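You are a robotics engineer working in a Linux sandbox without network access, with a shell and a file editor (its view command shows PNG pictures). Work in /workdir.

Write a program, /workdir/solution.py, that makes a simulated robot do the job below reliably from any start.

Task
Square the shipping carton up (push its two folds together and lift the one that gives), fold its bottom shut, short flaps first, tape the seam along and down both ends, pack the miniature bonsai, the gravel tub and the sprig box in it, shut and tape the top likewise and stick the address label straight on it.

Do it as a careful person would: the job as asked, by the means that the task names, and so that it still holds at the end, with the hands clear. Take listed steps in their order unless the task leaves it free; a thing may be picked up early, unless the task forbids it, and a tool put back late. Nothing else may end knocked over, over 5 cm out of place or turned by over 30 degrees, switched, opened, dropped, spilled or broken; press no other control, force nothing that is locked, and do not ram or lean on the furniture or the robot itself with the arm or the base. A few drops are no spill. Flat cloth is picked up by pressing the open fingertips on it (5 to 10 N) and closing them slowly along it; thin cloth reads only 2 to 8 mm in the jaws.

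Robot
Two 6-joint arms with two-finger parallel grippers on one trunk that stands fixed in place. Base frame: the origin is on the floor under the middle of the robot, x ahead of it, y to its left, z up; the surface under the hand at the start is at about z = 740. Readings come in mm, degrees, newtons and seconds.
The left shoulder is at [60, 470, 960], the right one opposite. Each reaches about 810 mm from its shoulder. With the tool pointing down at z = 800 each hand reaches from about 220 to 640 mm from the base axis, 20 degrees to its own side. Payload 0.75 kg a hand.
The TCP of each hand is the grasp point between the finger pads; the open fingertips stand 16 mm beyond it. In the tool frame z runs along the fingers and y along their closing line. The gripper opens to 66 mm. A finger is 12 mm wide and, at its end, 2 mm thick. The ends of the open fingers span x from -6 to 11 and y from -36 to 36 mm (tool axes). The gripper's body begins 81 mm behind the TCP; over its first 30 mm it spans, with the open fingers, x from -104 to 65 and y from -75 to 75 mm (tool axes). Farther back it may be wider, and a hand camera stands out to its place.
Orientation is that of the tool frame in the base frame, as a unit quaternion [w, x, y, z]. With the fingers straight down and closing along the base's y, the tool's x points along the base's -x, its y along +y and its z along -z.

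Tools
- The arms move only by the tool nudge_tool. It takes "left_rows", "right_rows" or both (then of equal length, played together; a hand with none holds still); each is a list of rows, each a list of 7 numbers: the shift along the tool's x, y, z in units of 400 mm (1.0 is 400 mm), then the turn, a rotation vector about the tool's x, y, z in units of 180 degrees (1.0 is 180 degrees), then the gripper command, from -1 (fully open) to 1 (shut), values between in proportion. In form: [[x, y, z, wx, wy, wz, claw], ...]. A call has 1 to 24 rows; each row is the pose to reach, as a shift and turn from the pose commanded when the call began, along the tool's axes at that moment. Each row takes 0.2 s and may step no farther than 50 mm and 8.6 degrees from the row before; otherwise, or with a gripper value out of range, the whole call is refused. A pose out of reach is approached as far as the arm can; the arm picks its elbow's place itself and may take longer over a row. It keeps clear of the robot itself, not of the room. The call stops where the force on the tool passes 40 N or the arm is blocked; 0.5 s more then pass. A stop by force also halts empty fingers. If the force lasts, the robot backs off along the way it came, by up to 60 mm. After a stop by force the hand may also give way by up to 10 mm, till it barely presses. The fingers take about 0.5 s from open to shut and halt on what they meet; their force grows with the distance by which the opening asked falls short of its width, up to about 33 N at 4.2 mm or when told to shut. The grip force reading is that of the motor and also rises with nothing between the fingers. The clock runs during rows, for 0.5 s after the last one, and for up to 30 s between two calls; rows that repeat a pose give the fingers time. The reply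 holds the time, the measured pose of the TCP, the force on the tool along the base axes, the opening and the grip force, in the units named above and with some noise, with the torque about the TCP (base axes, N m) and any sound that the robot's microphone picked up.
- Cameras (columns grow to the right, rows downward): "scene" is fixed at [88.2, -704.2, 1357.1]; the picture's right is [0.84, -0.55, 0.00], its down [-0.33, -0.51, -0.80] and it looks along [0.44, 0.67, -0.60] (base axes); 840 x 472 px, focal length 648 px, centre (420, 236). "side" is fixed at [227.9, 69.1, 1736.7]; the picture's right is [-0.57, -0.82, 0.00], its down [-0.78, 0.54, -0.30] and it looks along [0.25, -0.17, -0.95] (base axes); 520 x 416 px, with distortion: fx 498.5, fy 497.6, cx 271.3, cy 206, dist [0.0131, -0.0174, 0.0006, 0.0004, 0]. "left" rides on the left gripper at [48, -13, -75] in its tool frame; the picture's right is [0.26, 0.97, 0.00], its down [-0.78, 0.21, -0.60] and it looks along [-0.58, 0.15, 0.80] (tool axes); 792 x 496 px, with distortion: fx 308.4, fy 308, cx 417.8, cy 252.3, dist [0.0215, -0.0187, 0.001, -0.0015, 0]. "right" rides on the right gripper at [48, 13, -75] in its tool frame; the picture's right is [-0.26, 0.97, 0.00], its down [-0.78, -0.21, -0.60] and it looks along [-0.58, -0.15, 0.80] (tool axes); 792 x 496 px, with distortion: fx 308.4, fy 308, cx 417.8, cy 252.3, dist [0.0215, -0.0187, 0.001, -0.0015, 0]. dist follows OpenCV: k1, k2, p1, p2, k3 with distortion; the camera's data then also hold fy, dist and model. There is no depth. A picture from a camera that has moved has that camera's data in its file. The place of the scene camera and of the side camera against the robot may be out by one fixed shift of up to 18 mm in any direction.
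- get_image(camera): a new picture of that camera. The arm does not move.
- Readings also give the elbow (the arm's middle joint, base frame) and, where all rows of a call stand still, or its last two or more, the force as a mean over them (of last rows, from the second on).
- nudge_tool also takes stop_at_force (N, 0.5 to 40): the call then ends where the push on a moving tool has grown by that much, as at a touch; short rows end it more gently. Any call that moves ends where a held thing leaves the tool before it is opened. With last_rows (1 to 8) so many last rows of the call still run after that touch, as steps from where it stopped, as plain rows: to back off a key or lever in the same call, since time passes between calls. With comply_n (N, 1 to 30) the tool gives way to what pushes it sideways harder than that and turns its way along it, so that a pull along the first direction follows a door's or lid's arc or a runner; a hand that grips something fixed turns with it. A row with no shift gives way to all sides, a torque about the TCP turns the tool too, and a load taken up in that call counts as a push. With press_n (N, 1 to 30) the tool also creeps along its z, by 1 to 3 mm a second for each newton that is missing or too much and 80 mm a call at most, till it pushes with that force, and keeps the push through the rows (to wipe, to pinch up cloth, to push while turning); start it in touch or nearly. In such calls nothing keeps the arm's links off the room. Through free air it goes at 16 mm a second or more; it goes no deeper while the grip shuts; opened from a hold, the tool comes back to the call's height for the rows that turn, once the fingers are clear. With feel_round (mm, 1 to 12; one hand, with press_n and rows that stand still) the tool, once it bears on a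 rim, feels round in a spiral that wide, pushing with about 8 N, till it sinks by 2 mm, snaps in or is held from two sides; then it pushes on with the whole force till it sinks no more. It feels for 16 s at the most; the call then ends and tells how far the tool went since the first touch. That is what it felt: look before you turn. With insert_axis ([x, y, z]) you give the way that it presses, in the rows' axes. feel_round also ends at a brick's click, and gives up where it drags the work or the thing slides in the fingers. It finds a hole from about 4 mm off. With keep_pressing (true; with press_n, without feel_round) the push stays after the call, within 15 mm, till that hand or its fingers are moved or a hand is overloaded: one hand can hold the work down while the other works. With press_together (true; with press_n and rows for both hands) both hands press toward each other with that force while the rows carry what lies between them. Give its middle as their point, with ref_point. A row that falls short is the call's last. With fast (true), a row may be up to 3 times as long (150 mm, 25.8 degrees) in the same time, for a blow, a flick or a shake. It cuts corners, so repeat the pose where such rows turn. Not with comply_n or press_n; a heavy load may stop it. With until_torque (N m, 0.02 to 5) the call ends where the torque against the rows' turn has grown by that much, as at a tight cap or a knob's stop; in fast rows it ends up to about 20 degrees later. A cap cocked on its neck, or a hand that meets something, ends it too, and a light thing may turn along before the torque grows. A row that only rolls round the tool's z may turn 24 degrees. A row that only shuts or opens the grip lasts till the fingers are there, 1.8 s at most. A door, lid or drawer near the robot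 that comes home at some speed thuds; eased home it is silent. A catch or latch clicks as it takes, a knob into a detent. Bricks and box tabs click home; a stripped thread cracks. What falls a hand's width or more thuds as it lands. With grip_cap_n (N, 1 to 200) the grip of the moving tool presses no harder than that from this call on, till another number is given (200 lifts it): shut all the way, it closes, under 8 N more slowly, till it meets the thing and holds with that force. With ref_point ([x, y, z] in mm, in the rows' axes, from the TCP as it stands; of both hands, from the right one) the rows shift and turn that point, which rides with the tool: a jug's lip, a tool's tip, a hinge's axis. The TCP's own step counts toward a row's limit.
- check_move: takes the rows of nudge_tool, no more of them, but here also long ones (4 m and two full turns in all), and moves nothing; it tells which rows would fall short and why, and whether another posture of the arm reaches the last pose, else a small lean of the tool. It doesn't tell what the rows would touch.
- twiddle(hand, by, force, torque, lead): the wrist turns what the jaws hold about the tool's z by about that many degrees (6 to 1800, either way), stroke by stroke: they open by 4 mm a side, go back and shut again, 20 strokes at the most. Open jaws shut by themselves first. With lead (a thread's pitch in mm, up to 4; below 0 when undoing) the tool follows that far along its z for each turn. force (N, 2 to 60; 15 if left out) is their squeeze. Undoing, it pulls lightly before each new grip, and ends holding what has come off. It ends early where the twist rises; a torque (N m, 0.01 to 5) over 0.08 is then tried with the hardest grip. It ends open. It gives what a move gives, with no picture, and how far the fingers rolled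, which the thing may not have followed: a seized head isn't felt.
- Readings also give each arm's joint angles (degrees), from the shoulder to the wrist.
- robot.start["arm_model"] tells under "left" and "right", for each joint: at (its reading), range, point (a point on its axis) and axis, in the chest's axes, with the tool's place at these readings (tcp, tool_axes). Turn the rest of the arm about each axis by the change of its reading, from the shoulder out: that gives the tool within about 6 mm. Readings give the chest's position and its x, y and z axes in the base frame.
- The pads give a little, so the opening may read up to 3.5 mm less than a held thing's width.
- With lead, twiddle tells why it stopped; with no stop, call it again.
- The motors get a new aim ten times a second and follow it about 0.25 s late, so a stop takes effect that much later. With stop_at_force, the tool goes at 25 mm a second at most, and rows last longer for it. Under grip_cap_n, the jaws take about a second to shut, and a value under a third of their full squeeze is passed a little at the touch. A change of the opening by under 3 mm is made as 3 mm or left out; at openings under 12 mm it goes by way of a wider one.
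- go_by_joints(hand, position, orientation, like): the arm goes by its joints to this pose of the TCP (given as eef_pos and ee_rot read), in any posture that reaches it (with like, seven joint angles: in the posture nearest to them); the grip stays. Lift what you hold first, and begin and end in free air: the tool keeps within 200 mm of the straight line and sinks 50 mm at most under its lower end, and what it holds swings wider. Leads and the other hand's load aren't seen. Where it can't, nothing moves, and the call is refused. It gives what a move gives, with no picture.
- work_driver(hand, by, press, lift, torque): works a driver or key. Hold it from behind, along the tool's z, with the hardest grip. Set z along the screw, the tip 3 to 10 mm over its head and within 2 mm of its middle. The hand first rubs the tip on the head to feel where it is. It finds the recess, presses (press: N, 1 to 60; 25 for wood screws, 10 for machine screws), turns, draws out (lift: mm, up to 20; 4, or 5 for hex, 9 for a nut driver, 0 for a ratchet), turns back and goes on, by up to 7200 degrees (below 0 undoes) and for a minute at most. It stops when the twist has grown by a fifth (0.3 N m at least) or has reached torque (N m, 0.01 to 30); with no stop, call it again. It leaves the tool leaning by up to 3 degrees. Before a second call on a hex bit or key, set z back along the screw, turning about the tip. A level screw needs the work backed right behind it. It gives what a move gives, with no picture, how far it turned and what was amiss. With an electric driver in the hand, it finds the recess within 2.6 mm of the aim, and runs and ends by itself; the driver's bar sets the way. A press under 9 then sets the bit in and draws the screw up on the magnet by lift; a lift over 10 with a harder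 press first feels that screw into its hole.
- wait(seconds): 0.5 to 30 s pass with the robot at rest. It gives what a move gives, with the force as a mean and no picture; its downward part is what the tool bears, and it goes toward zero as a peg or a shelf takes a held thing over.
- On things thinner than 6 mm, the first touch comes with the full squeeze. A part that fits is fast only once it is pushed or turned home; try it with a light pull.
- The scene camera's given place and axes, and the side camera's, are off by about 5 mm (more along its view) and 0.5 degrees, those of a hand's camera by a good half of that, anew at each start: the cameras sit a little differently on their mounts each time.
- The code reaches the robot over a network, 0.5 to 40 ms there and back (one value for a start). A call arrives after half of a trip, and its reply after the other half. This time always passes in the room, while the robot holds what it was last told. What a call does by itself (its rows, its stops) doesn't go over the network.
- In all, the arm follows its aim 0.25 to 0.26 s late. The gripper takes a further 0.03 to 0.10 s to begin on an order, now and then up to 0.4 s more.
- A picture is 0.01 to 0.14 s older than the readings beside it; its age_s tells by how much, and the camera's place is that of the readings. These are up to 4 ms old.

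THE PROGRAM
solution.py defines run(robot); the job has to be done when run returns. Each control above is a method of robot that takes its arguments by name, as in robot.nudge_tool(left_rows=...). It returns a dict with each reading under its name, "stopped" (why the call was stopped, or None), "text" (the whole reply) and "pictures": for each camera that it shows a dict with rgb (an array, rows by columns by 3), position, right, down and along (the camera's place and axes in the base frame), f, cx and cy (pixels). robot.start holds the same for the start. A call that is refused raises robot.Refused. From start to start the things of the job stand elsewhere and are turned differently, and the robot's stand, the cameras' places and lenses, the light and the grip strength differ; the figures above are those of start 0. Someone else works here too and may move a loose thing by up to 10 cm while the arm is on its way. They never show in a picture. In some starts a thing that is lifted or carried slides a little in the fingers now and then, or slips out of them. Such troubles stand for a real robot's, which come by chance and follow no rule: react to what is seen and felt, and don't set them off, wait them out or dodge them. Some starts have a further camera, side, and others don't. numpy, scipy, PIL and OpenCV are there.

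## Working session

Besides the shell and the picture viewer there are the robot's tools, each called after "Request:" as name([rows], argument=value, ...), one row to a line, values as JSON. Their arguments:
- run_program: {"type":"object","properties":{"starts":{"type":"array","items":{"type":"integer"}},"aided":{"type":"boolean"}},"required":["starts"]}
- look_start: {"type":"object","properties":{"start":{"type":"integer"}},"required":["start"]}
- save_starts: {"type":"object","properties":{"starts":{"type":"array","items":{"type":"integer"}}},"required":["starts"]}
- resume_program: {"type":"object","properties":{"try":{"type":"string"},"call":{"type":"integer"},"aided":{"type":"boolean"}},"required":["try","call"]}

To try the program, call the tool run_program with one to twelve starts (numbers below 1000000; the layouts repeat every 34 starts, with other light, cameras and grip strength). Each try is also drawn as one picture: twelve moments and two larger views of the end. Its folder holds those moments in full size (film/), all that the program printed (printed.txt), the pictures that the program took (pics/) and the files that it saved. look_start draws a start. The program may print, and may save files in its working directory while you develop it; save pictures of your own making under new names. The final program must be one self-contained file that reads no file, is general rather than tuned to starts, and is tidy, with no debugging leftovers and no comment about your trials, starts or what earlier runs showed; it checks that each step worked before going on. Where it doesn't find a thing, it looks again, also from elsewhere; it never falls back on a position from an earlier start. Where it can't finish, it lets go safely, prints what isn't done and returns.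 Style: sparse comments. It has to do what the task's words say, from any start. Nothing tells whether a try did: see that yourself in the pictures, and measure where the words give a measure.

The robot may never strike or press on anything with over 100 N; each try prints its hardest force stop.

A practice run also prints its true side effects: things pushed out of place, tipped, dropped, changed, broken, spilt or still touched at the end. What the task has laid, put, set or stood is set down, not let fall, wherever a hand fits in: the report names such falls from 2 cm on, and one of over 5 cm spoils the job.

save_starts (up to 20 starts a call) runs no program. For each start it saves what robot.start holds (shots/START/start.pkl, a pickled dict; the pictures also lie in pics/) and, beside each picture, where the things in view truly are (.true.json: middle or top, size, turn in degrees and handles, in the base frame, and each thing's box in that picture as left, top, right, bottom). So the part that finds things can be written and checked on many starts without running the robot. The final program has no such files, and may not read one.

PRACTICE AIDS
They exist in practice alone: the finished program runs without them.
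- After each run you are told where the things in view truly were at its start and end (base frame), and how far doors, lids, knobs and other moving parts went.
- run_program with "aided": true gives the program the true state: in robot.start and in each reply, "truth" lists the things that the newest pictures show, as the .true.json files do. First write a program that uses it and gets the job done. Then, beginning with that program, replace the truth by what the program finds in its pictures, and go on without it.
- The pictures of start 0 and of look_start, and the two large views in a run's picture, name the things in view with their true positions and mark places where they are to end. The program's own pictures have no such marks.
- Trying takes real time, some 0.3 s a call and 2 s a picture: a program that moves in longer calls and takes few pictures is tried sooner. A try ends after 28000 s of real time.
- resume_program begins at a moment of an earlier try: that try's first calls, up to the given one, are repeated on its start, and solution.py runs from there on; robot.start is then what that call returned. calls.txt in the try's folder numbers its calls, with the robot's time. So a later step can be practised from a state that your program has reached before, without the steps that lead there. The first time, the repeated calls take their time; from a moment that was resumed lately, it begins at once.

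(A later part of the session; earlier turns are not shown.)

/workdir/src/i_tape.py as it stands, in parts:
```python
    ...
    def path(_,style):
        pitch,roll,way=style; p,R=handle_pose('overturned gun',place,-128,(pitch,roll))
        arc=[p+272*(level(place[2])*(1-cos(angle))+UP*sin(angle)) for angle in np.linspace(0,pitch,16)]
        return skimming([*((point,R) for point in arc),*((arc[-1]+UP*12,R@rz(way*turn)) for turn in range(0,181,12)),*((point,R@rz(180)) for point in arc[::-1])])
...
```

View /workdir/tmp/m5.png

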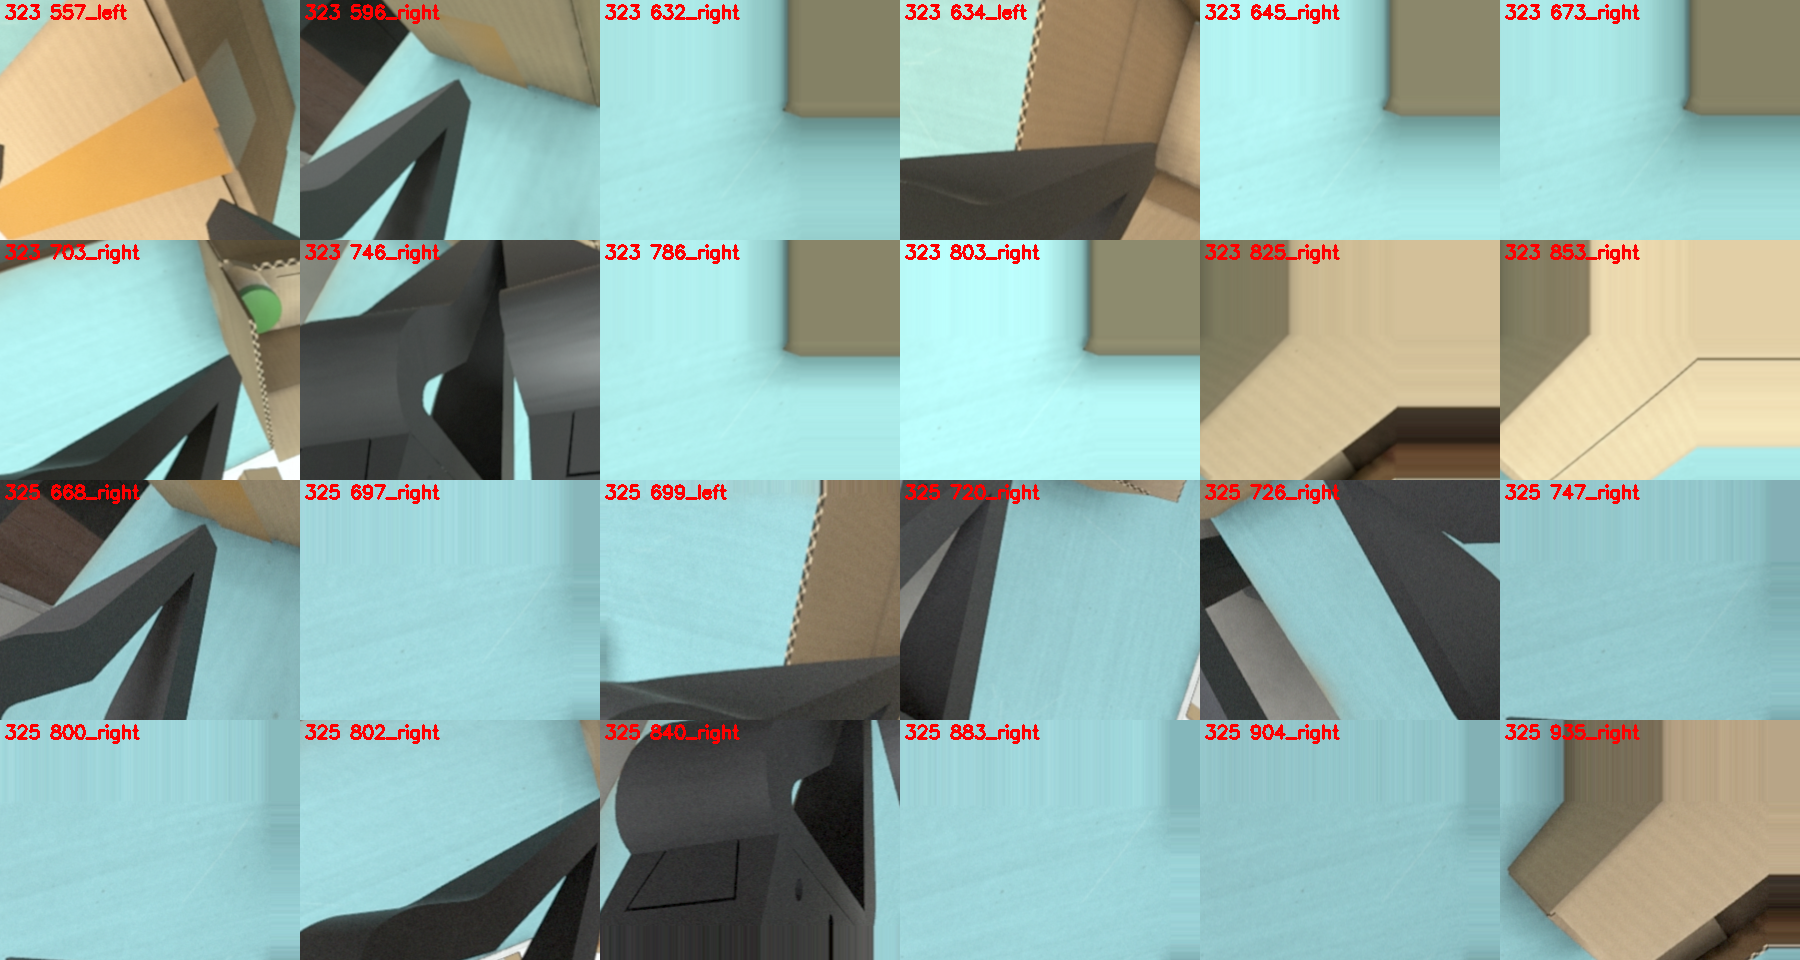

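```bash
cd /workdir && python3 - <<'E'
import cv2,glob,os,numpy as np
rows=[]
for n,lo,hi in((323,690,750),(325,785,845)):
    P=[f for f in sorted(glob.glob(f'runs/148_start{n}/pics/*.png'),key=lambda f:int(os.path.basename(f).split('_')[0])) if lo<=int(os.path.basename(f).split('_')[0])<=hi and 'scene' not in f][-8:]
    ims=[]
    for f in P:
        im=np.uint8(255*(cv2.resize(cv2.imread(f),(480,300))/255.)**.7); cv2.putText(im,f'{n} '+os.path.basename(f)[:-4],(4,18),0,.6,(0,0,255),2); ims.append(im)
    ims+=[ims[0]*0]*(8-len(ims)); rows+=[np.hstack(ims[:4]),np.hstack(ims[4:])]
cv2.imwrite('tmp/m5.png',np.vstack(rows))
E
```

```text
(no output)
```

View /workdir/tmp/m5.png

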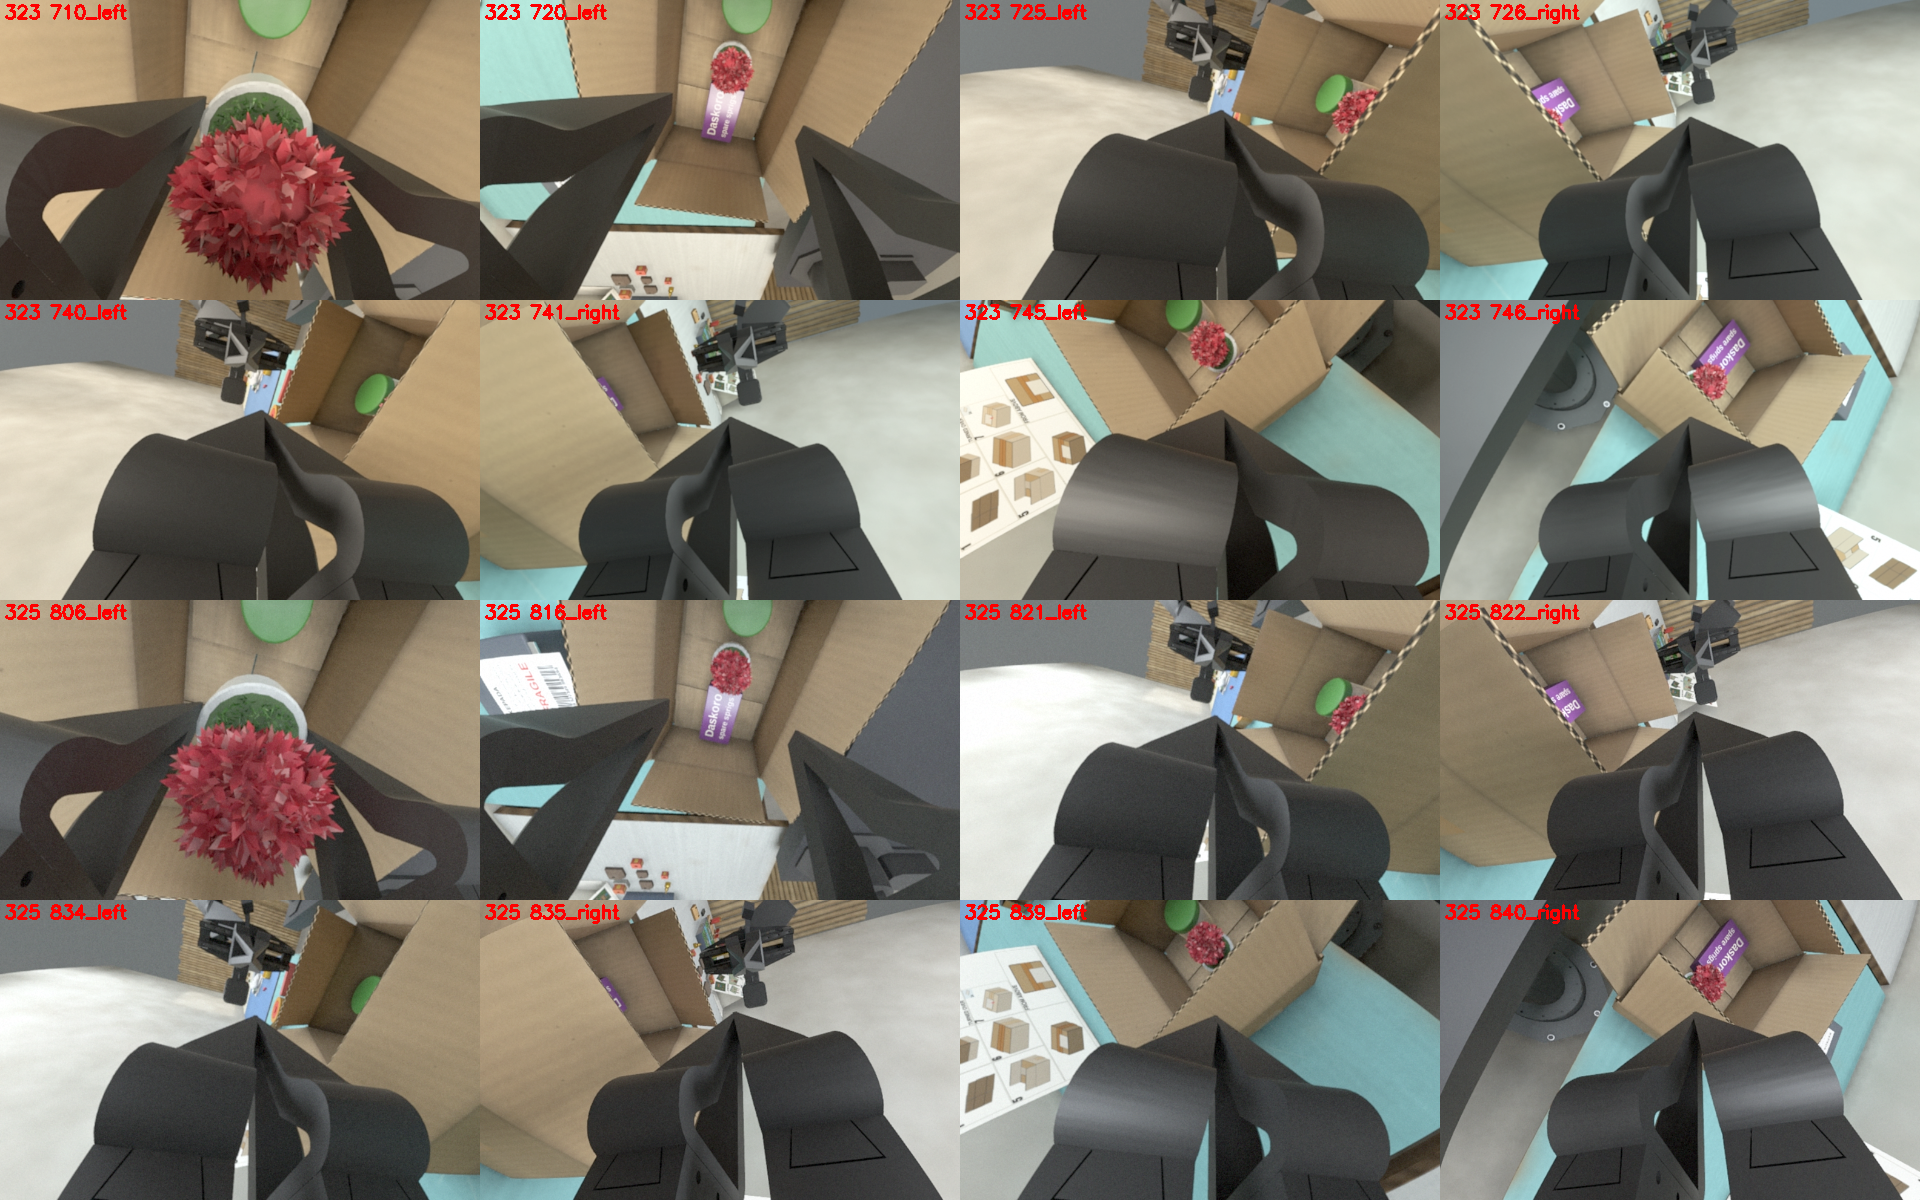

